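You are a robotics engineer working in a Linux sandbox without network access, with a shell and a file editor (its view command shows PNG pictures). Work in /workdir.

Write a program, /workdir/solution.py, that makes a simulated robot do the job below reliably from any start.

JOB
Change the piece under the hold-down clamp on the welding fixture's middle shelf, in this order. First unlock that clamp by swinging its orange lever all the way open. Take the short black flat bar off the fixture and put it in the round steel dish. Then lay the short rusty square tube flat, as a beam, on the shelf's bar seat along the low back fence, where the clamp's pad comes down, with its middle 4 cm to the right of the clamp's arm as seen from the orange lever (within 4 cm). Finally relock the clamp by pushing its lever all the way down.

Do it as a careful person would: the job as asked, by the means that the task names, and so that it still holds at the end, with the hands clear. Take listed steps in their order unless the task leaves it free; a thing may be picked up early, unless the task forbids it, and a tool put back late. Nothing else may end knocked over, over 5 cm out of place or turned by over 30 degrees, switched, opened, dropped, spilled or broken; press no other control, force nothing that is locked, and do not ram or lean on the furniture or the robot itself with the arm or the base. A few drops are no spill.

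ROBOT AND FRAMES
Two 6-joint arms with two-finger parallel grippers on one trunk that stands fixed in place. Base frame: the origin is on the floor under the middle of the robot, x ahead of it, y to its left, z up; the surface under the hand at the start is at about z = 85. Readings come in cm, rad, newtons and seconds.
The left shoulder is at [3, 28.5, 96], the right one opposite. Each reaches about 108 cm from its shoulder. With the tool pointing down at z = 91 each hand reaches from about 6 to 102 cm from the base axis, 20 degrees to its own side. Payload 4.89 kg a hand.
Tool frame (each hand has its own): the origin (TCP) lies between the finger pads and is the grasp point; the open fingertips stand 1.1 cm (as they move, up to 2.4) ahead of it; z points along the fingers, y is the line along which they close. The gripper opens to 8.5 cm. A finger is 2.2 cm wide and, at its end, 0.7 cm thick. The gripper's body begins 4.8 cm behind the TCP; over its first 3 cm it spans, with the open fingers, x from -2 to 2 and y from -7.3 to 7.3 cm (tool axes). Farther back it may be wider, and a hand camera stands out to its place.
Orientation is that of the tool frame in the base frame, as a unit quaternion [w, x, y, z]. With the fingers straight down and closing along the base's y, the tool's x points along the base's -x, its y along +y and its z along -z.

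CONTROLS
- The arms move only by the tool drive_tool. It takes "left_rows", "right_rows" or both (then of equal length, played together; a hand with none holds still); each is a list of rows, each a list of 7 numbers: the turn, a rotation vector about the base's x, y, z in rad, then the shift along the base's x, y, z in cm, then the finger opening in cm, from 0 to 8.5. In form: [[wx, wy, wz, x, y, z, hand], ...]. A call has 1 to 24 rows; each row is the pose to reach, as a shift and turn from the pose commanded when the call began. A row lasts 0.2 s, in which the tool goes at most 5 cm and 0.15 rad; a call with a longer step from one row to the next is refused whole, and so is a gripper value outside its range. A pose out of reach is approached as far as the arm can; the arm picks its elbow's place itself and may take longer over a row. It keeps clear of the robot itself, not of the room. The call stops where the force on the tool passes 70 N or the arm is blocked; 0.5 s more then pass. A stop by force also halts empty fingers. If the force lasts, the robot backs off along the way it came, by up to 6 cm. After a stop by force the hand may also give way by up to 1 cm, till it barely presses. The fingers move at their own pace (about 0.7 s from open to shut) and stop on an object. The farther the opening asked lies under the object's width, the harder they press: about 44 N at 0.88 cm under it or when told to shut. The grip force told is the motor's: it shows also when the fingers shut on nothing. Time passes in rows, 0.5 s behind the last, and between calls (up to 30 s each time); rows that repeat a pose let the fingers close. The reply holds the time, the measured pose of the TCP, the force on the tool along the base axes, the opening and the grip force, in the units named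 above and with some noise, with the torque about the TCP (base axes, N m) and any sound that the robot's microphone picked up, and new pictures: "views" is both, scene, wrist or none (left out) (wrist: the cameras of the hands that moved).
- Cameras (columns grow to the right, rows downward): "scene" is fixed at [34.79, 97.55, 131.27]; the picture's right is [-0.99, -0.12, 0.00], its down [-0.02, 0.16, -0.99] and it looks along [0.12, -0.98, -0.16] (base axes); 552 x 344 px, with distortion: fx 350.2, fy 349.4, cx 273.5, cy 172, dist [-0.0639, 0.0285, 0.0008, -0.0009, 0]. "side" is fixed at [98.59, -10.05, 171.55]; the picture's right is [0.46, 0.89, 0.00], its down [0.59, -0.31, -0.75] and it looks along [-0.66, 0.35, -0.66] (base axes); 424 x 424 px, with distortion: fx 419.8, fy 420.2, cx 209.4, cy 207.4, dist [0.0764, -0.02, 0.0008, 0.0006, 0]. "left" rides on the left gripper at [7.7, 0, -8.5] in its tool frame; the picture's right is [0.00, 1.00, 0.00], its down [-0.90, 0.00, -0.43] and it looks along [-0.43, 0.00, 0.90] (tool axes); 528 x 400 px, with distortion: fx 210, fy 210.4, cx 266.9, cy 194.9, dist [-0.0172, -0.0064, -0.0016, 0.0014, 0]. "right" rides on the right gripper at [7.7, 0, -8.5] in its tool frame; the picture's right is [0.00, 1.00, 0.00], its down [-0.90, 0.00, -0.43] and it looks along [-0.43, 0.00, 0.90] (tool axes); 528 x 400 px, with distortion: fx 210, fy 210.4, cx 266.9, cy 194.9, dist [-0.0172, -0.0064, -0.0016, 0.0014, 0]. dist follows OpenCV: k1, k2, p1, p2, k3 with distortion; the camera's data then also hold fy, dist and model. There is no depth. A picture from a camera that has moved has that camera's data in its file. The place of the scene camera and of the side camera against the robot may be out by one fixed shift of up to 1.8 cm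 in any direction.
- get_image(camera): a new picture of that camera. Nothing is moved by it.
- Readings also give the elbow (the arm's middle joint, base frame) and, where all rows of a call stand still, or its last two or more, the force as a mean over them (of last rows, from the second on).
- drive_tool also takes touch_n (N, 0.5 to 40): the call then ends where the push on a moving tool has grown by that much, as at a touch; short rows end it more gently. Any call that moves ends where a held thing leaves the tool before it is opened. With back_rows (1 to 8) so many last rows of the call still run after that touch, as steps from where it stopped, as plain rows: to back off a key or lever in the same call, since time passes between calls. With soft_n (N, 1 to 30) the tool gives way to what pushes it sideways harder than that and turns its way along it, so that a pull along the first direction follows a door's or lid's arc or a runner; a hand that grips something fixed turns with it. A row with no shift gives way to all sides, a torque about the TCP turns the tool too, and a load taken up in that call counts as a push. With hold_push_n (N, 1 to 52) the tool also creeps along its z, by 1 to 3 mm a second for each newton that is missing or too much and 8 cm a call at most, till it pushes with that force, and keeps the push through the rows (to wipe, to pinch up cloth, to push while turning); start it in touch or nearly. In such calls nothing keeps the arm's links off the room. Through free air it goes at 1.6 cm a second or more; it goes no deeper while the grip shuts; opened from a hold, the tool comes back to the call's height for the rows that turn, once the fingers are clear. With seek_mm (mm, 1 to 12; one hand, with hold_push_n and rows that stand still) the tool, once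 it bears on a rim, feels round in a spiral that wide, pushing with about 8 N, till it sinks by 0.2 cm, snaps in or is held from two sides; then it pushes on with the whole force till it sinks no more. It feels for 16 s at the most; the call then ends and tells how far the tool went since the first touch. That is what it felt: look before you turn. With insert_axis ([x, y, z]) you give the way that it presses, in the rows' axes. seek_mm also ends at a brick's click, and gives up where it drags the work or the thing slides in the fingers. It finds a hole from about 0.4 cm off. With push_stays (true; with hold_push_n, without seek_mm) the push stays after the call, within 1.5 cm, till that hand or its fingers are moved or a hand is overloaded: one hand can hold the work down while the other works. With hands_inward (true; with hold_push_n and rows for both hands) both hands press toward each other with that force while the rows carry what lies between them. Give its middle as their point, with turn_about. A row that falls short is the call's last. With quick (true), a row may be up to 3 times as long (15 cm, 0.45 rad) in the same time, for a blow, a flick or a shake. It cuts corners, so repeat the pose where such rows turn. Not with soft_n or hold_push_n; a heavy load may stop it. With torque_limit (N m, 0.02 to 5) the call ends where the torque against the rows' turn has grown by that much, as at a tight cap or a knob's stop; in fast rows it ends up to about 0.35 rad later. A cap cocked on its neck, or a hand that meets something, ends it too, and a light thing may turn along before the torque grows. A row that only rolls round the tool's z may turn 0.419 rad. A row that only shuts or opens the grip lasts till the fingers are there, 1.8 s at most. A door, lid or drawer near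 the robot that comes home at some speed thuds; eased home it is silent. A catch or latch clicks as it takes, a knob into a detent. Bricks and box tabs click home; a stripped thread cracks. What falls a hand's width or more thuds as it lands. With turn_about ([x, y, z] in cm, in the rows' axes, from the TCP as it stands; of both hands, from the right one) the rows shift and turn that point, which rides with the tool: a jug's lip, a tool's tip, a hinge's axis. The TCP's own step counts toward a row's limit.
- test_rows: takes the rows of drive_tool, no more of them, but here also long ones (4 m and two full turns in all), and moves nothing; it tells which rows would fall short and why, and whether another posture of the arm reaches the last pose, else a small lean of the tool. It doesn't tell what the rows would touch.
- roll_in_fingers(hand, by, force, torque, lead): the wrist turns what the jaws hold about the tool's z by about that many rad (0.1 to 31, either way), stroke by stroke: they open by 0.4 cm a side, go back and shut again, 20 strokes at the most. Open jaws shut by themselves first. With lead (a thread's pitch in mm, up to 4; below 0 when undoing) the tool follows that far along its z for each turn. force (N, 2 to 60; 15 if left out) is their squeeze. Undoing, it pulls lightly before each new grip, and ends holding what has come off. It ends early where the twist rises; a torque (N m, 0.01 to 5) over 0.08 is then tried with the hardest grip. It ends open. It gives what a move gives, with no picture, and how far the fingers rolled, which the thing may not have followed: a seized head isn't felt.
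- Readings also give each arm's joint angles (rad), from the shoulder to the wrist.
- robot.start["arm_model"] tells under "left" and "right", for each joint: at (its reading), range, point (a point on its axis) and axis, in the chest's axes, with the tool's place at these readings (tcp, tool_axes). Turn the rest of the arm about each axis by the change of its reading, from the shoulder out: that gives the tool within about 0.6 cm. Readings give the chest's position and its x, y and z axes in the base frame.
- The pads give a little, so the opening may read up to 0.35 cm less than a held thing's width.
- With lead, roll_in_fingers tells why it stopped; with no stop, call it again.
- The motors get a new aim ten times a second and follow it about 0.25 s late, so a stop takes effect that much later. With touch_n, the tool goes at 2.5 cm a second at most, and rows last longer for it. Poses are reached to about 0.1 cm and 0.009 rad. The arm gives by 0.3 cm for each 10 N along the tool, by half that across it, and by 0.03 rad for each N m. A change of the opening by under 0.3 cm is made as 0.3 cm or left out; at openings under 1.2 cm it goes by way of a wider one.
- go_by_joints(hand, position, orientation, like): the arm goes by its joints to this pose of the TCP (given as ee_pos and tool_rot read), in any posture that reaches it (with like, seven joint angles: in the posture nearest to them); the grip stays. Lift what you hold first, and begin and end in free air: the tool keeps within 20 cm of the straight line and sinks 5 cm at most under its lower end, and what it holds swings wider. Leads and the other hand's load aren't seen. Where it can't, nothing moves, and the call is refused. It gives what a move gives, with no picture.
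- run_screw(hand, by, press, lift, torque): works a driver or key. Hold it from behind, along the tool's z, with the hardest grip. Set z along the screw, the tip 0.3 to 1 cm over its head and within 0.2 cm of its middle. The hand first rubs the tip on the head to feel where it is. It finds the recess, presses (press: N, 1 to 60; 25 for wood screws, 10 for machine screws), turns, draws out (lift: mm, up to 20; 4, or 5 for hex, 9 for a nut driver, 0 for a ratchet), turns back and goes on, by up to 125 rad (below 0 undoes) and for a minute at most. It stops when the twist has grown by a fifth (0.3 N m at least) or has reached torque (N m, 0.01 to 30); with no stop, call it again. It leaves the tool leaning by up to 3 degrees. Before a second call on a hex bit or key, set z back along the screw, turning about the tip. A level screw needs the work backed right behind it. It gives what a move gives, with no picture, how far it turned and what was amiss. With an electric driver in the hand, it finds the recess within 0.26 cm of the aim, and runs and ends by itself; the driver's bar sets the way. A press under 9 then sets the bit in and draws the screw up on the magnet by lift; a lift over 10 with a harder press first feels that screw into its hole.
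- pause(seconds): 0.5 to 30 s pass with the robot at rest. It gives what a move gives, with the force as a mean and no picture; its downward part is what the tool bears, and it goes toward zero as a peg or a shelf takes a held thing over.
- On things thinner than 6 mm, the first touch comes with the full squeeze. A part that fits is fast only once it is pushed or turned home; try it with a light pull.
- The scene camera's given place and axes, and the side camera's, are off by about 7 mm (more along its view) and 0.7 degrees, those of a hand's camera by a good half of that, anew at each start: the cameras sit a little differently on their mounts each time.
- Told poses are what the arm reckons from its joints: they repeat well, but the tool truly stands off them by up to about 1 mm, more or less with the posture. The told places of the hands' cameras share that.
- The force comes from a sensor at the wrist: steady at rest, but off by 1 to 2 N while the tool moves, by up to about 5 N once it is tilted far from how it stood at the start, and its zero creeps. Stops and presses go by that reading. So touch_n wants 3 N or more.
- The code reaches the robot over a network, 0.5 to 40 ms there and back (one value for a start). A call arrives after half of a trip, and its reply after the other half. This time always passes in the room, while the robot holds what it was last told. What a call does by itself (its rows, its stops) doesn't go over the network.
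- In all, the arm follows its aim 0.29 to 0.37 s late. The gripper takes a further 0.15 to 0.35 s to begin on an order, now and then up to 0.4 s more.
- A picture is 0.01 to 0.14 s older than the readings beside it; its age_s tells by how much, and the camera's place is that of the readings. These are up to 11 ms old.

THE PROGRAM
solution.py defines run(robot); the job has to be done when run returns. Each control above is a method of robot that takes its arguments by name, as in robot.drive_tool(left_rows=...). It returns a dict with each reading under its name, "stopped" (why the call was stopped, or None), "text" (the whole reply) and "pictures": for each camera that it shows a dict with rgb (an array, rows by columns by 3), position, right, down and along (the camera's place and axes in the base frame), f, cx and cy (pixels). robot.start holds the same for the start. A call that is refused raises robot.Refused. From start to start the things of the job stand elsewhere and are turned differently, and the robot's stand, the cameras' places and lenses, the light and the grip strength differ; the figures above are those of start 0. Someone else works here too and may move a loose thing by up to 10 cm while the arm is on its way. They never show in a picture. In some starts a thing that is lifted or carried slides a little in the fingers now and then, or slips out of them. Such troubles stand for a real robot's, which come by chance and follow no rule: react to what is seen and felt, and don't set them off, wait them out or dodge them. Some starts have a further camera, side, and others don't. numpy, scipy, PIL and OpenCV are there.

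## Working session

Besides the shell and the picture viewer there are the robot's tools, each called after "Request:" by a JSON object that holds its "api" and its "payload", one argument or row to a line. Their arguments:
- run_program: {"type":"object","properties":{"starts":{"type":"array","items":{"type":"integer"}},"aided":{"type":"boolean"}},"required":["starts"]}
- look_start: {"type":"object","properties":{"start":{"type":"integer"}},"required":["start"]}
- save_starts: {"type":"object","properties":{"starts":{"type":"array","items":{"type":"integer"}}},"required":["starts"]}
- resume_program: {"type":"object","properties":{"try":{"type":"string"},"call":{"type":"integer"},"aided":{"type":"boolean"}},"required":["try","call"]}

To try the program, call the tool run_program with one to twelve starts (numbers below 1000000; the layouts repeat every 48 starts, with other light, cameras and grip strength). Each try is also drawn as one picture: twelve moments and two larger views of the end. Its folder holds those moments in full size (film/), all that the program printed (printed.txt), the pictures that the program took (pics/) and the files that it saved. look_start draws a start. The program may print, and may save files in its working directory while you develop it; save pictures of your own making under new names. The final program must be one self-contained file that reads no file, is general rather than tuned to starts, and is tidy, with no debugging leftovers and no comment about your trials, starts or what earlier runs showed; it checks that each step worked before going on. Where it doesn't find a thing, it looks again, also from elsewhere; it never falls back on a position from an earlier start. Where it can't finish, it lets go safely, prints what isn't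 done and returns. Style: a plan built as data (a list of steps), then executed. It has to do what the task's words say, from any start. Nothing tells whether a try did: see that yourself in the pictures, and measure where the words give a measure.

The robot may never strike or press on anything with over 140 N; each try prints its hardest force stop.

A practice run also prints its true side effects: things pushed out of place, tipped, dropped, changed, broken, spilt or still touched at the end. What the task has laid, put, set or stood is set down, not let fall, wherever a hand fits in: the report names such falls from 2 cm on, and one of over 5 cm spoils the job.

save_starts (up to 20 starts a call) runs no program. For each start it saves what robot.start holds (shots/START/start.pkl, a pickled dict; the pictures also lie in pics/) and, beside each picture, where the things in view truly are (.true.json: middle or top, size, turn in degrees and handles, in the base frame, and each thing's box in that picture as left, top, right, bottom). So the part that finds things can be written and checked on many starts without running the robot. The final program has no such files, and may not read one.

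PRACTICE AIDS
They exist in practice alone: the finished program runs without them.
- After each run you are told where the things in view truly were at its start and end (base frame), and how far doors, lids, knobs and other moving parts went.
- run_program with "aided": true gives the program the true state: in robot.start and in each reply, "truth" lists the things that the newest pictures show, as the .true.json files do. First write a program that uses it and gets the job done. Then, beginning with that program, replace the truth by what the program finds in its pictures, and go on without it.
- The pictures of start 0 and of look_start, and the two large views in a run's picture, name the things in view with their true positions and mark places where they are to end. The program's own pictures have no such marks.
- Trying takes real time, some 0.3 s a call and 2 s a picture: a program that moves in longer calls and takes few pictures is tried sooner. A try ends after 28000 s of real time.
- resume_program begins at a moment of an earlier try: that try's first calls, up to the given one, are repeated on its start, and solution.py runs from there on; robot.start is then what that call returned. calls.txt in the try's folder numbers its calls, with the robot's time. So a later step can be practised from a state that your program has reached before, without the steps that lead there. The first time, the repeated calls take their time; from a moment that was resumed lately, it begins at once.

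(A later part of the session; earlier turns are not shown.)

```bash
cd /workdir; cat dev/parts/a_head.py dev/parts/b_arm.py
```

```text
"""Change the piece under the hold-down clamp on the welding fixture's middle shelf.

The job is the list PLAN at the end of this file.  Lengths are in cm and angles in degrees,
joint angles excepted; a pose is a 4 x 4 matrix in the base frame.  The clamp's frame has its
origin on the lever's pivot, x along the clamp's arm, y to the left and z up.  A piece's frame
has its origin in the piece's middle and x along its length.
"""
import itertools
from collections import namedtuple
from contextlib import suppress

import cv2
import numpy as np
from scipy import ndimage
from scipy.optimize import least_squares
from scipy.spatial.distance import cdist
from scipy.spatial.transform import Rotation

# ------------------------------------------------------------------ the shapes of things

Piece = namedtuple("Piece", "name size pose")
BAR = Piece("flat bar", np.array([12.0, 3.2, 1.2]), None)
TUBE = Piece("square tube", np.array([12.0, 2.5, 2.5]), None)

TABLE_Z = 85.0
HOLE_PITCH, HOLE_RADIUS = 5.0, 0.8
DISH_RIM, DISH_HEIGHT, DISH_FLOOR, DISH_FLOOR_Z = 7.4, 4.2, 6.4, 0.2
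DISH_SEAT_Z = 2.0       # the bar is longer than the floor is wide and bears on the wall this high up

# In the clamp's frame.
TABLE_TOP, TABLE_FRONT, TABLE_RIGHT, TABLE_LEFT = -34.1, -30.0, -55.0, 45.0
PLATE_TOP, PLATE_FRONT = -33.1, 0.0
SHELF_TOP, SHELF_FRONT, SHELF_BACK, SHELF_RIGHT, SHELF_LEFT = -6.8, -5.55, 15.0, -8.15, 6.6
FENCE_FACE, FENCE_RIGHT, FENCE_LEFT, FENCE_TOP = 11.9, -4.7, 7.4, -1.75
HANDLE_MIDDLE, HANDLE_SIZE = np.array([-9.05, 0.0, -2.7]), np.array([6.6, 1.2, 2.0])
LEVER_SHUT, LEVER_OPEN = 0.0, 58.0
TUBE_OFFSET = -4.0

# Boxes as (x from, x to, y from, y to, z from, z to).
FIXTURE_BOXES = [
    (-200, 200, -200, 200, -60, TABLE_TOP),
    (-0.3, 20, -44, 48.5, TABLE_TOP, -31.0),                                # base plate and bolts
    (SHELF_FRONT, SHELF_BACK, SHELF_RIGHT - 0.5, SHELF_LEFT, -7.8, SHELF_TOP),
    (FENCE_FACE, 12.5, FENCE_RIGHT - 0.8, FENCE_LEFT, SHELF_TOP, FENCE_TOP),
    (-4.7, 3.3, -1.6, 1.6, SHELF_TOP, 1.0),                                 # the clamp's body
    (7, 12.5, -0.5, 5, TABLE_TOP, -7.8),                                    # the shelf's leg
    (-3.6, 23, -33, -20, -16, -14), (-3.9, 23, 20.5, 33.5, -16, -14),       # side shelves
    (8.5, 14, -29, -23.5, TABLE_TOP, -16), (8.5, 14, 25, 30.5, TABLE_TOP, -16),
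    (9.5, 15, -40.5, -35, TABLE_TOP, 12), (9.5, 15, 40, 45.5, TABLE_TOP, 12),   # tall posts
    (7.5, 15, -50, -24, 11, 27), (7.5, 15, 26.5, 52, 11, 27),               # their heads
    (3.5, 8, -50, -24.5, 17, 22), (3, 8, 27, 52, 12.5, 22),                 # and clamps
    (-29, -15, -71, -57.5, TABLE_TOP, -27), (0, 45, -68, -53, TABLE_TOP, -28),  # spare stock
]
SHUT_CLAMP_BOXES = [(-12.4, -4, -0.7, 0.7, -3.8, -1.0), (1, 11.8, -1.2, 1.2, -4.5, 1.5)]
OPEN_CLAMP_BOXES = [(-10, -5.5, -0.7, 0.7, 4.5, 10), (-7.5, 0, -1.5, 1.5, -1, 5.5),
                    (-0.5, 4.5, -1.2, 1.2, -2, 9), (0, 7.5, -1.0, 1.0, 5, 9)]
MAST_BOXES = [(-12, 3, -5, 5, 60, 150), (-12, 10, -10, 10, 138, 162)]       # in the base frame


class Trouble(Exception):
    """Something did not go as meant; the step it happened in may be tried again."""


class NoWay(Trouble):
    """No free way was found for an arm, and it has not moved."""


# ------------------------------------------------------------------ poses

def shift(x=0.0, y=0.0, z=0.0):
    pose = np.eye(4)
    pose[:3, 3] = x, y, z
    return pose


def turn(axis, degrees):
    pose = np.eye(4)
    pose[:3, :3] = Rotation.from_euler(axis, degrees, degrees=True).as_matrix()
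    return pose


def apply(pose, points):
    """Points (n x 3) carried by one pose or by a stack of poses."""
    return np.asarray(points, float) @ np.swapaxes(pose[..., :3, :3], -1, -2) + pose[..., None, :3, 3]


def relative(frame, pose):
    return np.linalg.inv(frame) @ pose


def heading(pose):
    return np.degrees(np.arctan2(pose[1, 0], pose[0, 0]))


def gap(first, second):
    """Distance and angle between two poses, or between two stacks of them."""
    cosine = (np.sum(first[..., :3, :3] * second[..., :3, :3], axis=(-1, -2)) - 1) / 2
    return (np.linalg.norm(first[..., :3, 3] - second[..., :3, 3], axis=-1),
            np.degrees(np.arccos(np.clip(cosine, -1, 1))))


def between(first, second, shares):
    """Poses on the straight way from one pose to another."""
    shares = np.asarray(shares, float)[:, None]
    spin = Rotation.from_matrix(second[:3, :3] @ first[:3, :3].T).as_rotvec()
    poses = np.tile(np.eye(4), (len(shares), 1, 1))
    poses[:, :3, :3] = Rotation.from_rotvec(shares * spin).as_matrix() @ first[:3, :3]
    poses[:, :3, 3] = first[:3, 3] + shares * (second[:3, 3] - first[:3, 3])
    return poses


def corners(piece):
    return apply(piece.pose, list(itertools.product(*zip(-piece.size / 2, piece.size / 2))))


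def resting(piece, pose, floor):
    """The pose, raised or lowered until the piece's lowest corner is at the height floor."""
    return shift(z=floor - corners(piece._replace(pose=pose))[:, 2].min()) @ pose


DOWN = turn("y", 180)       # fingers down, the camera looking ahead along x


# ------------------------------------------------------------------ the arm

HOME = np.array([33.0, 48.0, 134.0])        # where the left hand waits; the right one opposite
FINGER_HALF_WIDTH = 1.1
STANCE_WEIGHTS = np.array([1, 1, 1, 20, 20, 10])    # the way in cm for a unit step of each part of a stance


def finger_reach(opening):
    """How far the fingertips stand ahead of the TCP; they swing on links 5.7 cm long."""
    return np.sqrt(5.7 ** 2 - (opening / 2 - 0.55) ** 2) - 3.27


def hand_balls(opening, fingers=True):
    """Balls (x, y, z, radius in the tool frame) that cover the hand and its camera."""
    half, tip = opening / 2, finger_reach(opening)
    balls = [(0, 0, -10.5, 3.9), (0, 0, -13.5, 3.9), (0, 0, -6.5, 2.3), (8.3, 0, -9.6, 2.3),
             (5.3, 0, -11, 1.3), (-4.1, 0, -8.8, 1.3), (-4.1, 0, -10.6, 1.3)]
    for side in (-1, 1):
        balls += [(0, side * 2.6, -6.5, 2.0), (0, side * (4.2 + 0.3 * half), -6.3, 1.8)]
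        if fingers:
            balls += [(0, side * (half + 1.5), tip - 5.0, 1.6)]
            balls += [(x, side * (half + 0.35), tip - z, 0.35)
                      for x in (-0.8, 0, 0.8) for z in (0.3, 1.1, 1.9, 2.7, 3.5)]
    return np.array(balls, float)


def piece_balls(piece):
    """Balls that cover a piece."""
    length, width, height = piece.size
    spots = [(x, y, 0) for x in np.linspace(-1, 1, 7) * (length - height) / 2
             for y in {(width - height) / 2, (height - width) / 2}]
    return np.column_stack([apply(piece.pose, spots), np.full(len(spots), 0.65 * height)])


class Linkage:
    """One arm's kinematics, with the elbow up; the right arm is the left one's mirror image.

    A stance is the TCP's x, y and z with the wrist's pitch, bend and roll.  Between two stances
    the TCP goes straight and the wrist stays within its range.
    """

    SPARE_REACH, SPARE_TURN = 0.35, 0.1
    INNER_BALLS = 28        # the balls of the shoulder, the upper arm and the forearm come first

    def __init__(self, start, side):
        model = start["arm_model"][side]
        points, joints = np.array(model["point"]), [0, 1, 3, 4, 5, 6]
        across = np.array(model["axis"][1])

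        def planar(first, second):
            return np.linalg.norm(np.cross(points[second] - points[first], across))

        self.sign = np.array([1.0, 1.0 if side == "left" else -1.0, 1.0])
        self.base = points[0] + start["chest position"]
        self.upper, self.fore = planar(1, 3), planar(3, 4)
        self.offset = abs((points[5] - points[0]) @ across)
        self.link = abs((points[6] - points[5]) @ model["axis"][5])
        self.tool = abs((model["tcp"] - points[5]) @ model["axis"][6])
        self.limits = np.array(model["range"])[joints]
        self.limits[4] = np.radians([14, 166])      # clear of the wrist's singular postures

    def joints(self, poses, spare=1.0):
        """Joint angles for a stack of tool poses; NaN where they leave less than that much to spare."""
        x, z = poses[:, :3, 0] * self.sign, poses[:, :3, 2] * self.sign
        wrist = (poses[:, :3, 3] - self.base) * self.sign - self.tool * z
        with np.errstate(invalid="ignore"):
            out = np.sqrt(wrist[:, 0] ** 2 + wrist[:, 1] ** 2 - self.offset ** 2)
        swing = np.arctan2(wrist[:, 1], wrist[:, 0]) + np.arctan2(self.offset, out)
        cos, sin = np.cos(swing), np.sin(swing)
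        pitch = np.arctan2(z[:, 0] * cos + z[:, 1] * sin, -z[:, 2])
        link = np.column_stack([cos * np.cos(pitch), sin * np.cos(pitch), np.sin(pitch)])
        out, up = out - self.link * np.cos(pitch), wrist[:, 2] - self.link * np.sin(pitch)
        span = np.hypot(out, up)
        elbow = np.arccos(np.clip((span ** 2 - self.upper ** 2 - self.fore ** 2)
                                  / (2 * self.upper * self.fore), -1, 1))
        shoulder = np.arctan2(out, up) - np.arctan2(self.fore * np.sin(elbow),
                                                    self.upper + self.fore * np.cos(elbow))
        angles = np.column_stack([
            -swing, shoulder, elbow, pitch + shoulder + elbow,
            np.arccos(np.clip(z[:, 0] * sin - z[:, 1] * cos, -1, 1)),
            np.arctan2(np.sum(np.cross(link, x) * z, axis=1), -np.sum(link * x, axis=1))])
        left = np.minimum(angles - self.limits[:, 0], self.limits[:, 1] - angles).min(axis=1) / self.SPARE_TURN
        left = np.minimum(left, (self.upper + self.fore - span) / self.SPARE_REACH)
        angles[~(np.minimum(left, (out + self.link * np.cos(pitch)) / 12) > spare)] = np.nan
        return angles

    def stances(self, poses):
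        angles = self.joints(poses, -np.inf)
        return np.column_stack([poses[:, :3, 3], angles[:, 3] - angles[:, 1] - angles[:, 2], angles[:, 4:]])

    def poses(self, stances):
        x, y, _ = ((stances[:, :3] - self.base) * self.sign).T
        aside = (self.offset + self.tool * np.cos(stances[:, 4])) / np.hypot(x, y)
        swing = np.arctan2(y, x) + np.arcsin(np.clip(aside, -1, 1))
        poses = self.posture(np.column_stack([-swing, 0 * x, 0 * x, stances[:, 3:]]))[0]
        poses[:, :3, 3] = stances[:, :3]
        return poses

    def posture(self, angles):
        """For a stack of joint angles: the tool poses, and balls that cover the links."""
        swing, shoulder, elbow, wrist_1, wrist_2, roll = (angles[:, [k]] for k in range(6))
        up = np.array([0.0, 0.0, 1.0])
        out = np.hstack([np.cos(swing), -np.sin(swing), 0 * swing])
        inward = np.cross(out, up)
        pitch = wrist_1 - shoulder - elbow
        link = np.cos(pitch) * out + np.sin(pitch) * up
        z = np.sin(wrist_2) * (np.sin(pitch) * out - np.cos(pitch) * up) + np.cos(wrist_2) * inward
        x = -np.cos(roll) * link + np.sin(roll) * np.cross(z, link)
        knee = self.upper * (np.sin(shoulder) * out + np.cos(shoulder) * up)
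        end = knee + self.fore * (np.sin(shoulder + elbow) * out + np.cos(shoulder + elbow) * up)
        cuff = end + self.offset * inward
        wrist = cuff + self.link * link
        rods = [(0 * out, 13.8 * inward, 6.2, 3), (13.8 * inward, knee + 13.8 * inward, 5.3, 8),
                (knee + 14.7 * inward, knee + 2.7 * inward, 5.7, 3),
                (knee + 0.7 * inward, end + 0.09 * (end - knee) + 0.7 * inward, 4.0, 14),
                (end - 1.3 * inward, cuff, 4.2, 6), (cuff - link, wrist + link, 4.2, 5),
                (wrist - 2 * z, wrist + 8 * z, 4.2, 5)]
        centres = np.stack([a + (b - a) * s for a, b, _, n in rods for s in np.linspace(0, 1, n)], axis=1)
        radii = np.concatenate([np.full(n, radius) for _, _, radius, n in rods])
        poses = np.tile(np.eye(4), (len(angles), 1, 1))
        poses[:, :3, 0], poses[:, :3, 2] = x * self.sign, z * self.sign
        poses[:, :3, 1] = np.cross(poses[:, :3, 2], poses[:, :3, 0])
        poses[:, :3, 3] = self.base + (wrist + self.tool * z) * self.sign
        return poses, self.base + centres * self.sign, radii


class Arm:
    """Drives one arm and keeps its readings."""

    def __init__(self, robot, side):
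        self.robot, self.side = robot, side
        self.linkage = Linkage(robot.start, side)
        self.mount = np.eye(4)      # correction of the camera's pose, found by calibration
        self.table_tone = np.array([4.5, 0.06])     # how bright and how red the table is to that camera
        self.load = None            # the piece held, with its pose in the tool frame
        self.home = shift(*HOME * self.linkage.sign) @ DOWN
        self.read(robot.start)
        self.aim, self.opening = self.pose, min(self.width, 8.5)

    def read(self, reply):
        w, x, y, z = reply[self.side + "_tool_rot"]
        self.pose = shift(*reply[self.side + "_ee_pos"])
        self.pose[:3, :3] = Rotation.from_quat([x, y, z, w]).as_matrix()
        self.force = np.array(reply.get(self.side + "_mean force", reply[self.side + "_ft_force"]), float)
        self.width = reply[self.side + "_grip_width"]

    def play(self, poses, **options):
        """One call through the poses; tells why it was stopped, or None."""
        rows = [[*Rotation.from_matrix(pose[:3, :3] @ self.aim[:3, :3].T).as_rotvec().tolist(),
                 *(pose[:3, 3] - self.aim[:3, 3]).tolist(), float(self.opening)] for pose in poses]
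        try:
            reply = self.robot.drive_tool(**{self.side + "_rows": rows}, **options)
        except self.robot.Refused as refusal:
            raise Trouble(f"a move was refused: {refusal}") from refusal
        self.read(reply)
        self.aim = self.pose if reply["stopped"] else poses[-1]
        return reply["stopped"]

    @staticmethod
    def effort(curve):
        """Shares of a curve of poses, and the way in cm up to each; a turn counts as way too."""
        shares = np.linspace(0, 1, 41)
        poses = curve(shares)
        distance, angle = gap(poses[:-1], poses[1:])
        return shares, np.concatenate([[0], np.cumsum(np.maximum(distance, angle / 1.9) + 1e-6)])

    def sweep(self, curve, pace):
        """Through free air along curve(shares), easing in and out, at most pace cm a row."""
        shares, way = self.effort(curve)
        calls = int(way[-1] / pace // 15) + 1
        count = int(np.ceil(1.5 * way[-1] / pace / calls))
        time = np.arange(1, count + 1) / count
        for call in range(calls):
            poses = list(curve(np.interp((call + time * time * (3 - 2 * time)) / calls * way[-1], way, shares)))
            stopped = self.play(poses + poses[-1:])
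            if stopped:
                raise Trouble(f"the {self.side} arm was held up: {stopped}")
        if gap(self.pose, self.aim)[0] > 0.25:
            self.play([self.aim] * 4)
        if gap(self.pose, self.aim)[0] > 1.0:
            self.aim = self.pose
            raise Trouble(f"the {self.side} arm fell short of its aim")

    def glide(self, target, pace=2.5):
        start = self.aim
        self.sweep(lambda shares: between(start, target, shares), pace)

    def feel_along(self, curve, newtons, pace):
        """Along a short curve in one call, unless something is touched; tells whether it was."""
        count = int(np.clip(np.ceil(self.effort(curve)[1][-1] / pace), 2, 22))
        poses = list(curve(np.arange(1, count + 1) / count))
        return bool(self.play(poses + poses[-1:] * 2, touch_n=newtons))

    def feel(self, target, newtons=6.0, pace=0.5):
        start = self.aim
        return self.feel_along(lambda shares: between(start, target, shares), newtons, pace)

    def set_fingers(self, opening):
        widening, self.opening = opening > self.opening, opening
        self.play([self.aim])
        self.play([self.aim] * 3)
        if widening:        # on letting go the robot stays where it stands
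            self.aim = self.pose

    def look(self):
        picture = self.robot.get_image(camera=self.side)["pictures"][self.side]
        return View(picture, self)


# ------------------------------------------------------------------ keeping clear

def box_distance(points, boxes):
    """From each point to the nearest of the boxes; negative inside one."""
    boxes = np.asarray(boxes, np.float32).reshape(-1, 3, 2)
    points = points.astype(np.float32)[..., None, :]
    outside = np.maximum(boxes[..., 0] - points, points - boxes[..., 1])
    distance = np.linalg.norm(np.maximum(outside, 0), axis=-1) + np.minimum(outside.max(axis=-1), 0)
    return distance.min(axis=-1)


def ball_distance(points, balls):
    """From each point to the nearest of the balls."""
    return (cdist(points.reshape(-1, 3), balls[:, :3]) - balls[:, 3]).min(axis=1).reshape(points.shape[:-1])


def grow_trees(ends, advance, lowest, rounds):
    """A way between two stances, from trees grown out of both until they meet; or None."""
    random = np.random.default_rng(0)
    trees = [[[end]] for end in ends]       # each tree is a list of the ways from its root

    def grow(tree, aim):
        way = tree[np.linalg.norm((np.array([way[-1] for way in tree]) - aim) * STANCE_WEIGHTS, axis=1).argmin()]
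        end = advance(way[-1], aim)
        if not np.allclose(end, way[-1]):
            way = way + [end]
            tree.append(way)
        return way

    for count in range(rounds):
        side = count % 2
        aim = ends[0] + random.uniform(size=2).repeat(3) * (ends[1] - ends[0])
        aim += random.normal(size=6) * min(5 + count / 10, 14) / STANCE_WEIGHTS
        aim[0] = max(aim[0], lowest)
        first = grow(trees[side], aim if count else ends[1])
        second = grow(trees[1 - side], first[-1])
        if np.allclose(first[-1], second[-1]):
            return (first + second[-2::-1])[::-1 if side else 1]
    return None


def shorten(way, advance):
    """Leaves out the corners of a way that can be spared, and draws the others in."""
    for share in (0.5, 0.5, 0.25):
        index = 1
        while index < len(way) - 1:
            before, corner, after = way[index - 1:index + 2]
            drawn_in = corner + share * ((before + after) / 2 - corner)
            if np.allclose(advance(before, after), after):
                del way[index]
                continue
            if np.allclose(advance(before, drawn_in), drawn_in) and np.allclose(advance(drawn_in, after), after):
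                way[index] = drawn_in
            index += 1
    return way


class Room:
    """What stands around the arms, and ways between it.  One arm works while the other is home."""

    MARGIN = 3.0

    def __init__(self, arms):
        self.arms = arms
        self.clamp = None           # the clamp's frame
        self.lever = LEVER_SHUT     # the lever's angle; None while it is not known
        self.dish = None            # the pose of the dish's foot
        self.pieces = {}            # the pieces that lie somewhere, by name

    def local(self, pose):
        return relative(self.clamp, pose)

    def on_shelf(self, pose):
        return self.local(pose)[2, 3] > SHELF_TOP - 3

    def in_dish(self, pose):
        return self.dish is not None and gap(pose, self.dish @ shift(z=DISH_SEAT_Z))[0] < 2.8

    def boxes(self):
        return (FIXTURE_BOXES + (SHUT_CLAMP_BOXES if self.lever != LEVER_OPEN else [])
                + (OPEN_CLAMP_BOXES if self.lever != LEVER_SHUT else []))

    def fixture_distance(self, points, boxes=None):
        return box_distance(apply(np.linalg.inv(self.clamp), points), boxes or self.boxes())

    def loose_balls(self, skip=None):
        balls = [piece_balls(piece) for piece in self.pieces.values() if piece.name != skip]
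        if self.dish is not None:
            ring = np.linspace(0, 2 * np.pi, 40, endpoint=False)
            for radius, height in ((DISH_FLOOR + 0.6, 1.2), (DISH_FLOOR + 0.8, 2.4), (DISH_RIM, DISH_HEIGHT - 0.4)):
                spots = np.column_stack([np.cos(ring), np.sin(ring), 0 * ring]) * radius + [0, 0, height]
                balls.append(np.column_stack([apply(self.dish, spots), np.full(len(ring), 0.5)]))
        return np.vstack(balls + [np.empty((0, 4))])

    def waiting_balls(self, arm):
        """Balls round the other arm as it stands at home."""
        other = self.arms[arm is self.arms[0]]
        _, centres, radii = other.linkage.posture(other.linkage.joints(other.home[None]))
        hand = hand_balls(8.5)
        return np.column_stack([np.vstack([centres[0], apply(other.home, hand[:, :3])]),
                                np.concatenate([radii, hand[:, 3]]) + 2])

    def clearance(self, arm, angles, opening=None, load=None, fingers=True, skip=None, boxes=None):
        """For each set of joint angles the least free space round the arm; -100 if out of reach."""
        result, valid = np.full(len(angles), -100.0), ~np.isnan(angles).any(axis=1)
        if not valid.any():
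            return result
        poses, links, link_radii = arm.linkage.posture(angles[valid])
        carried = hand_balls(max(arm.width, arm.opening) if opening is None else opening, fingers)
        if load is not None:
            carried = np.vstack([carried, piece_balls(load)])
        hand, inner = apply(poses, carried[:, :3]), Linkage.INNER_BALLS
        own = np.linalg.norm(hand[:, :, None] - links[:, None, :inner], axis=-1) - link_radii[:inner]
        points, radii = np.hstack([links, hand])[:, 3:], np.concatenate([link_radii, carried[:, 3]])[3:]
        free = np.minimum(box_distance(points, MAST_BOXES),
                          ball_distance(points, np.vstack([self.loose_balls(skip), self.waiting_balls(arm)])))
        if self.clamp is not None:
            free = np.minimum(free, self.fixture_distance(points, boxes))
        result[valid] = np.minimum((free - radii).min(axis=1), (own.min(axis=2) - carried[:, 3]).min(axis=1) + 1.0)
        return result

    def free_at(self, arm, poses, **hand):
        return self.clearance(arm, arm.linkage.joints(np.asarray(poses)), **hand)

    def free_along(self, arm, poses, **hand):
        """The least clearance on straight ways through the tool poses."""
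        way = [poses[0][None]] + [between(a, b, np.linspace(0, 1, int(gap(a, b)[0] / 2.0) + 2)[1:])
                                  for a, b in zip(poses, poses[1:])]
        angles = arm.linkage.joints(np.concatenate(way))
        if np.isnan(angles).any() or np.abs(np.diff(angles, axis=0)).max(initial=0) > 1.0:
            return -100.0
        return self.clearance(arm, angles, **hand).min()

    def route(self, arm, target):
        """The stances of a free way from where the arm is to the target, or None.

        A piece is carried no nearer to the table's edge than it is at either end of its way.
        """
        linkage, poses = arm.linkage, np.array([arm.aim, target])
        ends = linkage.stances(poses)
        at_ends = self.clearance(arm, linkage.joints(poses, -np.inf), load=arm.load)

        def advance(first, last):
            """The last free stance on the straight way between two."""
            way = np.linspace(first, last, int(np.linalg.norm((last - first) * STANCE_WEIGHTS) / 2.5) + 2)[1:]
            away = np.linalg.norm((way[:, None] - ends) * STANCE_WEIGHTS, axis=-1)
            needed = np.minimum(margin, (at_ends - 0.3 + 0.1 * np.maximum(away - 3, 0)).min(axis=1))
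            angles = linkage.joints(linkage.poses(way), spare=0.3)
            for begin in range(0, len(way), 10):
                free = self.clearance(arm, angles[begin:begin + 10], load=arm.load) > needed[begin:begin + 10]
                if not free.all():
                    return np.vstack([first, way])[begin + free.argmin()]
            return last

        if not at_ends[1] > 0:
            return None
        for margin, back, rounds in ((self.MARGIN, 0, 200), (self.MARGIN / 2, 0, 200), (self.MARGIN / 2, 15, 600)):
            way = grow_trees(ends, advance, ends[:, 0].min() - back if arm.load else 0, rounds)
            if way is not None:
                return shorten(way, advance)
        return None

    def travel(self, arm, target):
        """Moves the hand through free air to the target, once the other arm is home."""
        other = self.arms[arm is self.arms[0]]
        arm.aim = arm.pose
        way = self.route(arm, target)
        if way is None:
            raise NoWay(f"there is no free way for the {arm.side} arm")
        if target is not arm.home and gap(other.pose, other.home)[0] > 2:
            self.travel(other, other.home)
        for a, b in zip(way, way[1:]):
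            arm.sweep(lambda shares: arm.linkage.poses(a + shares[:, None] * (b - a)), 3.0 if arm.load else 4.0)
```

```bash
cd /workdir; cat dev/parts/c_view.py dev/parts/c_vision.py
```

```text
# ------------------------------------------------------------------ pictures

def finger_hulls(opening):
    """Corner points (tool frame) of convex shapes that cover what the hand's camera sees of the hand."""
    half, tip = opening / 2, finger_reach(opening)
    pad = [(1.1, half, tip), (1.1, half + 0.8, tip), (1.1, half, tip - 4.0), (1.1, half + 1.2, tip - 4.0)]
    links = [(1.4, half, tip - 3.7), (1.4, half + 2.0, tip - 3.7), (2.0, half + 1.4, tip - 4.6),
             (1.4, half + 4.0, tip - 5.4), (1.4, half + 4.0, -8.5), (2.0, 0.5, -6.4), (2.0, 0.5, -8.5)]
    body = [(3.0, 0.0, -6.0), (3.0, 2.0, -6.0), (3.8, 3.0, -8.5), (3.8, 0.0, -8.5)]
    return [np.array([(x * ahead, y * side, z) for x, y, z in shape for ahead in (-1, 1)])
            for shape in (pad, links, body) for side in (-1, 1)]


class View:
    """One picture, with its camera's pose and, for a hand's camera, the hand that took it."""

    def __init__(self, picture, arm=None):
        self.rgb = np.asarray(picture["rgb"], np.float32)
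        self.told = shift(*picture["position"])
        axes = np.array([picture["right"], picture["down"], picture["along"]], float).T
        self.told[:3, :3] = Rotation.from_matrix(axes).as_matrix()
        self.focus = np.array([picture["f"], picture.get("fy", picture["f"])], float)
        self.centre = np.array([picture["cx"], picture["cy"]], float)
        self.dist = np.array(picture.get("dist", np.zeros(5)), float)
        self.arm = arm
        self.shade = cv2.GaussianBlur(np.log(self.rgb + 20), (0, 0), 0.7)     # differences in it are contrasts
        self.slopes = np.dstack([np.gradient(self.shade, axis=axis) for axis in (1, 0)])
        self.tone = cv2.GaussianBlur(self.shade @ np.float32([[2, 6], [2, -3], [2, -3]]) / 6, (0, 0), 1.2)
        self.clear = np.pad(np.ones(np.subtract(self.rgb.shape[:2], 4), np.float32), 2)
        if arm is not None:
            self.tool = arm.pose
            for hull in finger_hulls(arm.width):
                self.clear[ndimage.binary_dilation(self.outline(apply(self.tool, hull)), iterations=2)] = 0

    @property
    def pose(self):
        return self.told if self.arm is None else self.told @ self.arm.mount

    def project(self, points):
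        """The pixels (column, row) at which points appear."""
        pose = self.pose
        local = (np.asarray(points, float) - pose[:3, 3]) @ pose[:3, :3]
        depth = np.maximum(local[..., 2], 0.05)
        x, y = local[..., 0] / depth, local[..., 1] / depth
        k1, k2, p1, p2, k3 = self.dist
        square = np.minimum(x * x + y * y, 3.0)
        gain = 1 + square * (k1 + square * (k2 + square * k3)) + 2 * (p1 * y + p2 * x).clip(-0.01, 0.01)
        return np.stack([x * gain + p2 * square, y * gain + p1 * square], axis=-1) * self.focus + self.centre

    def on_level(self, pixels, height):
        """The points at that height which the pixels show."""
        pose = self.pose
        flat = cv2.undistortPoints(((pixels - self.centre) / self.focus).reshape(-1, 1, 2), np.eye(3), self.dist)
        rays = np.column_stack([flat[:, 0], np.ones(len(flat))]) @ pose[:3, :3].T
        return pose[:3, 3] + rays * (height - pose[2, 3]) / rays[:, 2:]

    def outline(self, points):
        """The mask of the pixels that a convex body with these corners covers."""
        pixels = self.project(points).clip(-2000, 2000).astype(np.float32)
        hull = np.round(16 * cv2.convexHull(pixels)).astype(np.int32)
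        return cv2.fillConvexPoly(np.zeros(self.rgb.shape[:2], np.uint8), hull, 1, shift=4).astype(bool)

    @staticmethod
    def sample(image, pixels):
        """An image's values at pixels; zero outside the picture."""
        flat = np.resize(pixels.astype(np.float32), (pixels.size // 2000 + 1, 1000, 2))
        values = cv2.remap(image, flat, None, cv2.INTER_LINEAR).reshape(-1, *image.shape[2:])
        return values[:pixels.size // 2].reshape(pixels.shape[:-1] + image.shape[2:])

    def plan(self, frame, xs, ys):
        """The picture's shade on a grid in a frame's xy plane, and where that can be seen."""
        pixels = self.project(apply(frame, np.stack(np.meshgrid(xs, ys, [0.0], indexing="ij"), axis=-1)[:, :, 0]))
        return self.sample(self.shade, pixels), self.sample(self.clear, pixels)

    def orange(self):
        """The mask of the pixels that have a lever handle's colour."""
        red, green, blue = np.moveaxis(self.rgb, -1, 0)
        return (red > 2 * blue + 15) & (red > 1.5 * green) & (green > blue) & (red > 85) & (self.clear > 0)


# ------------------------------------------------------------------ finding the fixture

Blob = namedtuple("Blob", "view pixel match")


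def handle_outline(view, clamp, angle=LEVER_SHUT):
    """The pixels that the orange handle covers; its edges are well rounded."""
    half = HANDLE_SIZE / 2
    points = [sign * (half - 0.4 * (1 - face)) for face in np.eye(3) for sign in itertools.product((-1, 1), repeat=3)]
    return view.outline(apply(clamp @ turn("y", angle) @ shift(*HANDLE_MIDDLE), points))


def overlap(first, second):
    return np.count_nonzero(first & second) / max(np.count_nonzero(first | second), 1)


def clamp_behind(view, pixel):
    """The clamp's frame if its shut handle is what shows at that pixel."""
    point = view.on_level(pixel[None], TABLE_Z - TABLE_TOP + HANDLE_MIDDLE[2])[0]
    return shift(*point - HANDLE_MIDDLE)


def handle_blobs(view):
    """The orange patches in a picture that have the shape of the shut handle."""
    labels, _ = ndimage.label(view.orange())
    blobs = []
    for label in np.flatnonzero(np.bincount(labels.ravel()) > 20)[1:]:
        patch = labels == label
        pixel = np.argwhere(patch).mean(axis=0)[::-1]
        blobs.append(Blob(view, pixel, overlap(patch, handle_outline(view, clamp_behind(view, pixel)))))
    return [blob for blob in blobs if blob.match > 0.45]


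def spot_clamp(views):
    """The clamp's frame, roughly, from where at least two pictures show its handle; or None."""
    blobs = [blob for view in views for blob in handle_blobs(view)]

    def errors(clamp, group):
        middle = apply(clamp, [HANDLE_MIDDLE])[0]
        return np.array([(blob.view.project(middle) - blob.pixel) / blob.view.focus for blob in group])

    guesses = [clamp_behind(blob.view, blob.pixel) for blob in blobs]
    groups = [[blob for blob, error in zip(blobs, errors(guess, blobs)) if np.hypot(*error) < 0.06] for guess in guesses]
    support = [sum(blob.match for blob in group) for group in groups]
    if max(support, default=0) < 1.45:
        return None
    best = np.argmax(support)
    fit = least_squares(lambda place: errors(shift(*place) @ guesses[best], groups[best]).ravel(), [0.0, 0.0])
    return shift(*fit.x) @ guesses[best]


def table_holes(view, clamp):
    """The pixels of the middles of the holes in the table's free front part."""
    step = 0.125
    xs, ys = np.arange(TABLE_FRONT + 0.5, -0.5, step), np.arange(TABLE_RIGHT, TABLE_LEFT, step)
    table = clamp @ shift(z=TABLE_TOP)
    shade, seen = view.plan(table, xs, ys)
    along_x, along_y = np.gradient(shade.mean(axis=-1), step)
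    lines = (along_x + 1j * along_y) ** 2 / (along_x ** 2 + along_y ** 2 + 0.3 ** 2)    # which way edges run
    offsets = np.add.outer(np.arange(-10, 11), 1j * np.arange(-10, 11)) * step
    ring = np.exp(2j * np.angle(offsets) - ((np.abs(offsets) - HOLE_RADIUS) / 0.15) ** 2)
    ring /= np.abs(ring).sum()
    roundness = cv2.filter2D(lines.real, -1, ring.real) + cv2.filter2D(lines.imag, -1, ring.imag)
    roundness *= ndimage.minimum_filter(seen, 21) > 0.99
    peaks = np.argwhere((roundness > 0.35) & (roundness == ndimage.maximum_filter(roundness, 21)))
    rows, columns = np.clip(peaks, 1, np.array(roundness.shape) - 2).T

    def summit(down, right):
        before, after = roundness[rows - down, columns - right], roundness[rows + down, columns + right]
        return step * (after - before) / (4 * roundness[rows, columns] - 2 * before - 2 * after + 1e-6)

    return view.project(apply(table, np.column_stack([xs[rows] + summit(1, 0), ys[columns] + summit(0, 1), 0 * rows])))


def calibrate(views, clamp):
    """Corrects the mounts of the hands' cameras until the table's holes show on a true grid.

    Returns the clamp's frame, turned square to that grid.
    """
    arms = list({view.arm.side: view.arm for view in views}.values())
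    holes = [table_holes(view, clamp) for view in views]
    points = np.vstack([view.on_level(pixels, TABLE_Z) for view, pixels in zip(views, holes) if len(pixels)] + [np.empty((0, 3))])
    if len(points) < 60:
        raise Trouble("too few of the table's holes can be seen")

    def phases(yaw):
        return np.exp(2j * np.pi * apply(turn("z", -yaw), points)[:, :2] / HOLE_PITCH).mean(axis=0)

    yaw = max(np.arange(-20, 20.1, 0.25), key=lambda yaw: np.abs(phases(yaw)).sum())
    grid = turn("z", yaw) @ shift(*np.angle(phases(yaw)) * HOLE_PITCH / (2 * np.pi), TABLE_Z)
    nodes = np.round(apply(np.linalg.inv(grid), points) / HOLE_PITCH) * HOLE_PITCH
    nodes = np.split(nodes, np.cumsum([len(pixels) for pixels in holes])[:-1])

    def errors(values):
        for arm, change in zip(arms, values[3:].reshape(-1, 6)):
            arm.mount = shift(*change[:3]) @ turn("xyz", change[3:])
        frame = grid @ shift(*values[:2]) @ turn("z", values[2])
        return np.concatenate([(view.project(apply(frame, spots)) - pixels).ravel()
                               for view, spots, pixels in zip(views, nodes, holes)] + [0.3 * values[3:]])

    fit = least_squares(errors, np.zeros(3 + 6 * len(arms)), loss="cauchy", f_scale=0.4)
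    DEBUG.update(fit=fit, holes=holes, grid=grid @ shift(*fit.x[:2]) @ turn("z", fit.x[2]))
    if np.median(np.abs(errors(fit.x))) > 0.6:
        raise Trouble("the table's holes do not show on a grid")
    for arm in arms:
        arm.table_tone = np.median(np.vstack([
            view.sample(view.tone, view.project(apply(grid, spots + (2.5, 0, 0)))[None])[0]
            for view, spots in zip(views, nodes) if view.arm is arm and len(spots)] or [arm.table_tone]), axis=0)
    return shift(*clamp[:3, 3]) @ turn("z", yaw + fit.x[2])
DEBUG = {}


# ------------------------------------------------------------------ fitting shapes to edges

FAINT_EDGE = 0.05       # a slope of a picture's shade, per pixel, that counts as half an edge
LEVEL = np.array([0.2, 0.2, 0, 0, 0, 2.0])      # the spread of the search for a thing on a known level


def stretches(*points):
    """A line through points, cut into stretches (n x 2 x 3) about 3 cm long."""
    cuts = [np.linspace(a, b, max(round(np.linalg.norm(np.subtract(b, a)) / 3), 1) + 1)
            for a, b in zip(points, points[1:])]
    return np.array([line[index:index + 2] for line in cuts for index in range(len(line) - 1)])


def edge_strength(view, poses, lines):
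    """For each pose and stretch: how clearly an edge runs there, and how well it can be seen, both up to 1."""
    ends = view.project(apply(poses, lines.reshape(-1, 3))).astype(np.float32).reshape(len(poses), -1, 2, 2)
    run = ends[:, :, 1:] - ends[:, :, :1]
    pixels = ends[:, :, :1] + np.linspace(0.08, 0.92, 8, dtype=np.float32)[:, None] * run
    length = np.linalg.norm(run, axis=-1, keepdims=True)
    slopes, seen = view.sample(view.slopes, pixels), view.sample(view.clear, pixels)
    across = (slopes[..., :3] * run[..., 1:] - slopes[..., 3:] * run[..., :1]) / (length + 1e-3)
    across *= (seen / (np.linalg.norm(slopes, axis=-1) + FAINT_EDGE))[..., None]
    return (np.linalg.norm(across.sum(axis=2), axis=-1) / (seen.sum(axis=2) + 1e-3),
            seen.mean(axis=2) * np.minimum(length[..., 0, 0] / 10, 1))


def match(views, poses, lines, weigh=lambda cameras: 1.0):
    """For each pose, how well the pictures bear out a shape's edges; weigh(cameras) tells which count."""
    if len(poses) > 2000:
        return np.concatenate([match(views, part, lines, weigh) for part in np.array_split(poses, len(poses) // 1000)])
    total, count, least = np.zeros(len(poses)), 0.0, 1.0
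    for view in views:
        strength, seen = edge_strength(view, poses, lines)
        weights = weigh(apply(np.linalg.inv(poses), view.pose[None, :3, 3])[:, 0]) * np.ones_like(seen)
        total += (strength * seen * weights).sum(axis=1)
        count += (seen * np.maximum(weights, 0)).sum(axis=1)
        least = np.maximum(least, 0.7 * np.maximum(weights, 0).sum(axis=1))
    return total / np.maximum(count, least)


def climb(score, pose, spread, frame=None):
    """The best-scoring pose near a given one, and its score.

    spread tells how far to look along and round the axes of frame (the base's, at the pose).
    """
    random = np.random.default_rng(0)
    frame = shift(*pose[:3, 3]) if frame is None else frame
    for scale in 0.75 ** np.arange(10):
        steps = np.vstack([np.zeros(6), random.normal(size=(30 * np.count_nonzero(spread), 6)) * spread * scale])
        nudges = np.tile(np.eye(4), (len(steps), 1, 1))
        nudges[:, :3, :3] = Rotation.from_rotvec(steps[:, 3:], degrees=True).as_matrix()
        nudges[:, :3, 3] = steps[:, :3]
        poses = frame @ nudges @ relative(frame, pose)
        scores = score(poses)
        pose = poses[scores.argmax()]
    return pose, scores.max()


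def lattice(frame, area, steps, yaws=(0,)):
    """Poses all over an area (x from, x to, y from, y to) of a frame's xy plane."""
    low, high = np.reshape(area, (2, 2)).T
    reach = np.linalg.norm(high - low) / 2
    grid = np.stack(np.meshgrid(*(np.arange(-reach, reach, step) for step in steps), [0.0]), axis=-1).reshape(-1, 3)
    stacks = []
    for yaw in yaws:
        points = apply(shift(*(low + high) / 2) @ turn("z", yaw), grid)
        points = points[((points[:, :2] > low) & (points[:, :2] < high)).all(axis=1)]
        stacks.append(np.tile(frame @ turn("z", yaw), (len(points), 1, 1)))
        stacks[-1][:, :3, 3] = apply(frame, points)
    return np.concatenate(stacks)


def best_apart(poses, scores, count):
    """The best-scoring poses, leaving out those close to a better one."""
    poses, chosen = poses[np.argsort(-scores)[:200 * count]], []
    while len(poses) and len(chosen) < count:
        chosen.append(poses[0])
        poses = poses[(gap(poses, poses[0])[0] > 1.0) | (np.abs(poses[:, :3, 0] @ poses[0, :3, 0]) < 0.985)]
    return chosen


# ------------------------------------------------------------------ finding the loose things

TONES = {BAR.name: (-0.35, -0.07), TUBE.name: (-0.05, 0.06)}    # brightness and redness, against the table's
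TONE_SPREAD = np.array([0.3, 0.04])


def box_edges(views, size):
    """The function that scores poses of a box by its edges, which must not run on past its ends."""
    lines, faces, worth = [], [], []
    for axis, signs in itertools.product(range(3), itertools.product((-1, 1), repeat=2)):
        face, way = np.insert(signs, axis, 0), np.eye(3)[axis]
        middle, half = face * size / 2, size[axis] / 2
        spans = [(-half, half, 1.5)] if axis else [(-half, half, 1.0), (-half - 3, -half - 0.5, -0.5), (half + 0.5, half + 3, -0.5)]
        for first, last, weight in spans:
            for line in stretches(middle + first * way, middle + last * way):
                lines.append(line)
                faces.append(face)
                worth.append(weight)

    def weigh(cameras):
        facing = (cameras[:, None] * np.array(faces) > size / 2).sum(axis=-1)
        return np.array([0.0, 1.0, 0.6])[facing] * worth

    return lambda poses: match(views, poses, np.array(lines), weigh)


def likeness(views, poses, piece):
    """For each pose, how much of the top face has the piece's colour."""
    length, width, height = piece.size
    spots = [(x * (length / 2 - 0.6), y * (width / 2 - 0.5), height / 2) for x in np.linspace(-1, 1, 9) for y in (-1, 1)]
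    total, count = np.zeros(len(poses)), 1.0
    for view in views:
        pixels = view.project(apply(poses, spots))
        errors = (view.sample(view.tone, pixels) - view.arm.table_tone - TONES[piece.name]) / TONE_SPREAD
        seen = view.sample(view.clear, pixels)
        total, count = total + (seen * np.exp(-0.5 * (errors ** 2).sum(axis=-1))).sum(axis=1), count + seen.sum(axis=1)
    return total / count


def find_box(views, piece, floor, area):
    """The likeliest poses, with their scores, of a piece that lies on an area of a frame's xy plane."""
    _, width, height = piece.size
    edges = box_edges(views, piece.size)

    def score(poses):
        return edges(poses) * np.sqrt(likeness(views, poses, piece))

    sides = np.vstack([stretches((-4.5, y, height / 2), (4.5, y, height / 2)) for y in (-width / 2, width / 2)])
    poses = lattice(floor @ shift(z=height / 2), area, (2.5, 0.3), range(0, 180, 4))
    alike = likeness(views, poses, piece)
    poses, alike = poses[alike > 0.3], alike[alike > 0.3]
    if not len(poses):
        return []
    rough = best_apart(poses, match(views, poses, sides) * np.sqrt(alike), 60)
    slid = np.array([pose @ shift(x) for pose in rough for x in np.arange(-4, 4.1, 0.25)])
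    return [climb(score, pose, LEVEL) for pose in best_apart(slid, score(slid), 6)]


def find_piece(views, piece, room, guess=None):
    """The piece as it lies near the guess, or anywhere without one; None if it does not show."""
    places = [(SHELF_TOP, (SHELF_FRONT, FENCE_FACE - 0.4, SHELF_RIGHT - 0.5, SHELF_LEFT)),
              (TABLE_TOP, (TABLE_FRONT + 1.5, PLATE_FRONT - 0.5, TABLE_RIGHT + 2, TABLE_LEFT)),
              (PLATE_TOP, (PLATE_FRONT - 0.5, 12, -35, 35))]
    if room.dish is not None:
        x, y, z = room.local(room.dish)[:3, 3]
        places.append((z + DISH_SEAT_Z - 0.4, (x - 1.5, x + 1.5, y - 1.5, y + 1.5)))
    length, width, height = size = BAR.size if piece.name == BAR.name else TUBE.size
    sizes = {0: size, 90: np.array([length, height, width])} if width > height else {0: size}
    found = []
    for (floor, area), roll in itertools.product(places, sizes):
        if guess is not None:
            middle = room.local(guess.pose)[:3, 3]
            area = np.clip(np.reshape(area, (2, 2)), middle[:2, None] - 6, middle[:2, None] + 6)
            if abs(middle[2] - floor) > 8 or np.ptp(area, axis=1).min() < 0.5:
                continue
        boxes = find_box(views, piece._replace(size=sizes[roll]), room.clamp @ shift(z=floor), area)
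        found += [(score - 0.02 * bool(roll), pose @ turn("x", roll)) for pose, score in boxes
                  if floor != TABLE_TOP or room.dish is None or gap(pose, room.dish)[0] > DISH_RIM]
    DEBUG["piece"] = sorted(found, key=lambda entry: -entry[0])
    score, pose = max(found, key=lambda entry: entry[0], default=(0, None))
    if score < 0.35:
        return None
    if guess is not None:
        alike = [pose @ turn("z", end) @ turn("x", roll) for end in (0, 180) for roll in range(0, 360, 90 * len(sizes))]
        pose = min(alike, key=lambda other: gap(other, guess.pose)[1])
    return piece._replace(pose=pose)


def fit_held(view, load):
    """The piece in the hand as it lies now: it may have slid, or turned between the fingers."""
    edges, pads = box_edges([view], load.size), view.tool @ turn("x", 90)
    gripped = np.linalg.inv(view.tool @ load.pose) @ pads
    sight = (pads - view.pose)[:3, 3] / gap(pads, view.pose)[0]

    def score(poses):
        """A slide along the line of sight hardly shows, so it is the last to be believed."""
        slide, angle = (poses - pads)[:, :3, 3], gap(poses, pads)[1]
        return (edges(poses @ np.linalg.inv(gripped)) - 0.04 * np.linalg.norm(slide, axis=1)
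                - 0.5 * (slide @ sight) ** 2 - 0.002 * angle)

    poses = lattice(pads, (-1.6, 1.6, -1.6, 1.6), (0.15, 0.15), np.arange(-30, 31, 2))
    pose, best = climb(score, poses[score(poses).argmax()], np.array([0.1, 0.1, 0.07, 0, 0, 1.0]), pads)
    DEBUG["held"] = best, score(pads[None])[0]
    pose = relative(view.tool, pose @ np.linalg.inv(gripped))
    return load._replace(pose=shift(y=load.pose[1, 3] - pose[1, 3]) @ pose)


def find_dish(views, room):
    """The pose of the dish's foot, or None."""
    ring = np.array([(np.cos(angle), np.sin(angle), 0) for angle in np.linspace(0, 2 * np.pi, 25)])
    rim = np.vstack([stretches(*ring * (DISH_RIM + side) + (0, 0, DISH_HEIGHT - 0.1)) for side in (-0.3, 0.2)])

    def score(poses):
        return match(views, poses, rim)

    area = (TABLE_FRONT + 2, PLATE_FRONT - 5, TABLE_RIGHT, TABLE_LEFT)
    poses = lattice(room.clamp @ shift(z=TABLE_TOP), area, (0.35, 0.35))
    found = [climb(score, pose, LEVEL * (1, 1, 0, 0, 0, 0)) for pose in best_apart(poses, score(poses), 3)]
    DEBUG["dish"] = found
    pose, best = max(found, key=lambda entry: entry[1])
    return pose if best > 0.42 else None


def fit_lever(views, clamp):
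    """The lever's angle, which is that of a stop if it is close to one; None if the handle does not show."""
    angles = np.arange(LEVER_SHUT - 5, LEVER_OPEN + 6, 0.5)
    scores = np.zeros(len(angles))
    for view in views:
        outlines = [handle_outline(view, clamp, angle) & (view.clear > 0) for angle in angles]
        orange = view.orange() & ndimage.binary_dilation(np.any(outlines, axis=0), iterations=3)
        scores = np.maximum(scores, [overlap(orange, outline) * (outline.sum() > 300) for outline in outlines])
    angle = angles[scores.argmax()]
    DEBUG["lever"] = scores.max(), angle
    if scores.max() < 0.65:
        return None
    return LEVER_SHUT if angle < LEVER_SHUT + 3.2 else LEVER_OPEN if angle > LEVER_OPEN - 3.2 else angle


def fit_clamp(views, rough):
    """The clamp's frame, from the edges of the shelf, of the clamp's foot and of the fence; or None."""
    def level(z, *points):
        return stretches(*[(x, y, z) for x, y in points])

    lines = np.vstack([
        level(SHELF_TOP, (6, SHELF_RIGHT), (SHELF_FRONT, SHELF_RIGHT), (SHELF_FRONT, -2.5)),
        level(SHELF_TOP + 0.3, (2.85, -0.8), (2.85, -2.4), (-5.1, -2.4), (-5.1, -0.6)),
        level(FENCE_TOP, (FENCE_FACE, FENCE_RIGHT), (FENCE_FACE, 1.0))])

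    def score(poses):
        return match(views, poses, lines)

    poses = lattice(rough, (-2.5, 2.5, -2.5, 2.5), (0.1, 0.1))
    clamp, best = climb(score, poses[score(poses).argmax()], LEVEL * (0.3, 0.3, 0, 0, 0, 0))
    DEBUG["clamp"] = best, np.sort(score(poses[gap(poses, clamp)[0] > 0.45]))[-1]
    return clamp if best > 0.5 else None
```

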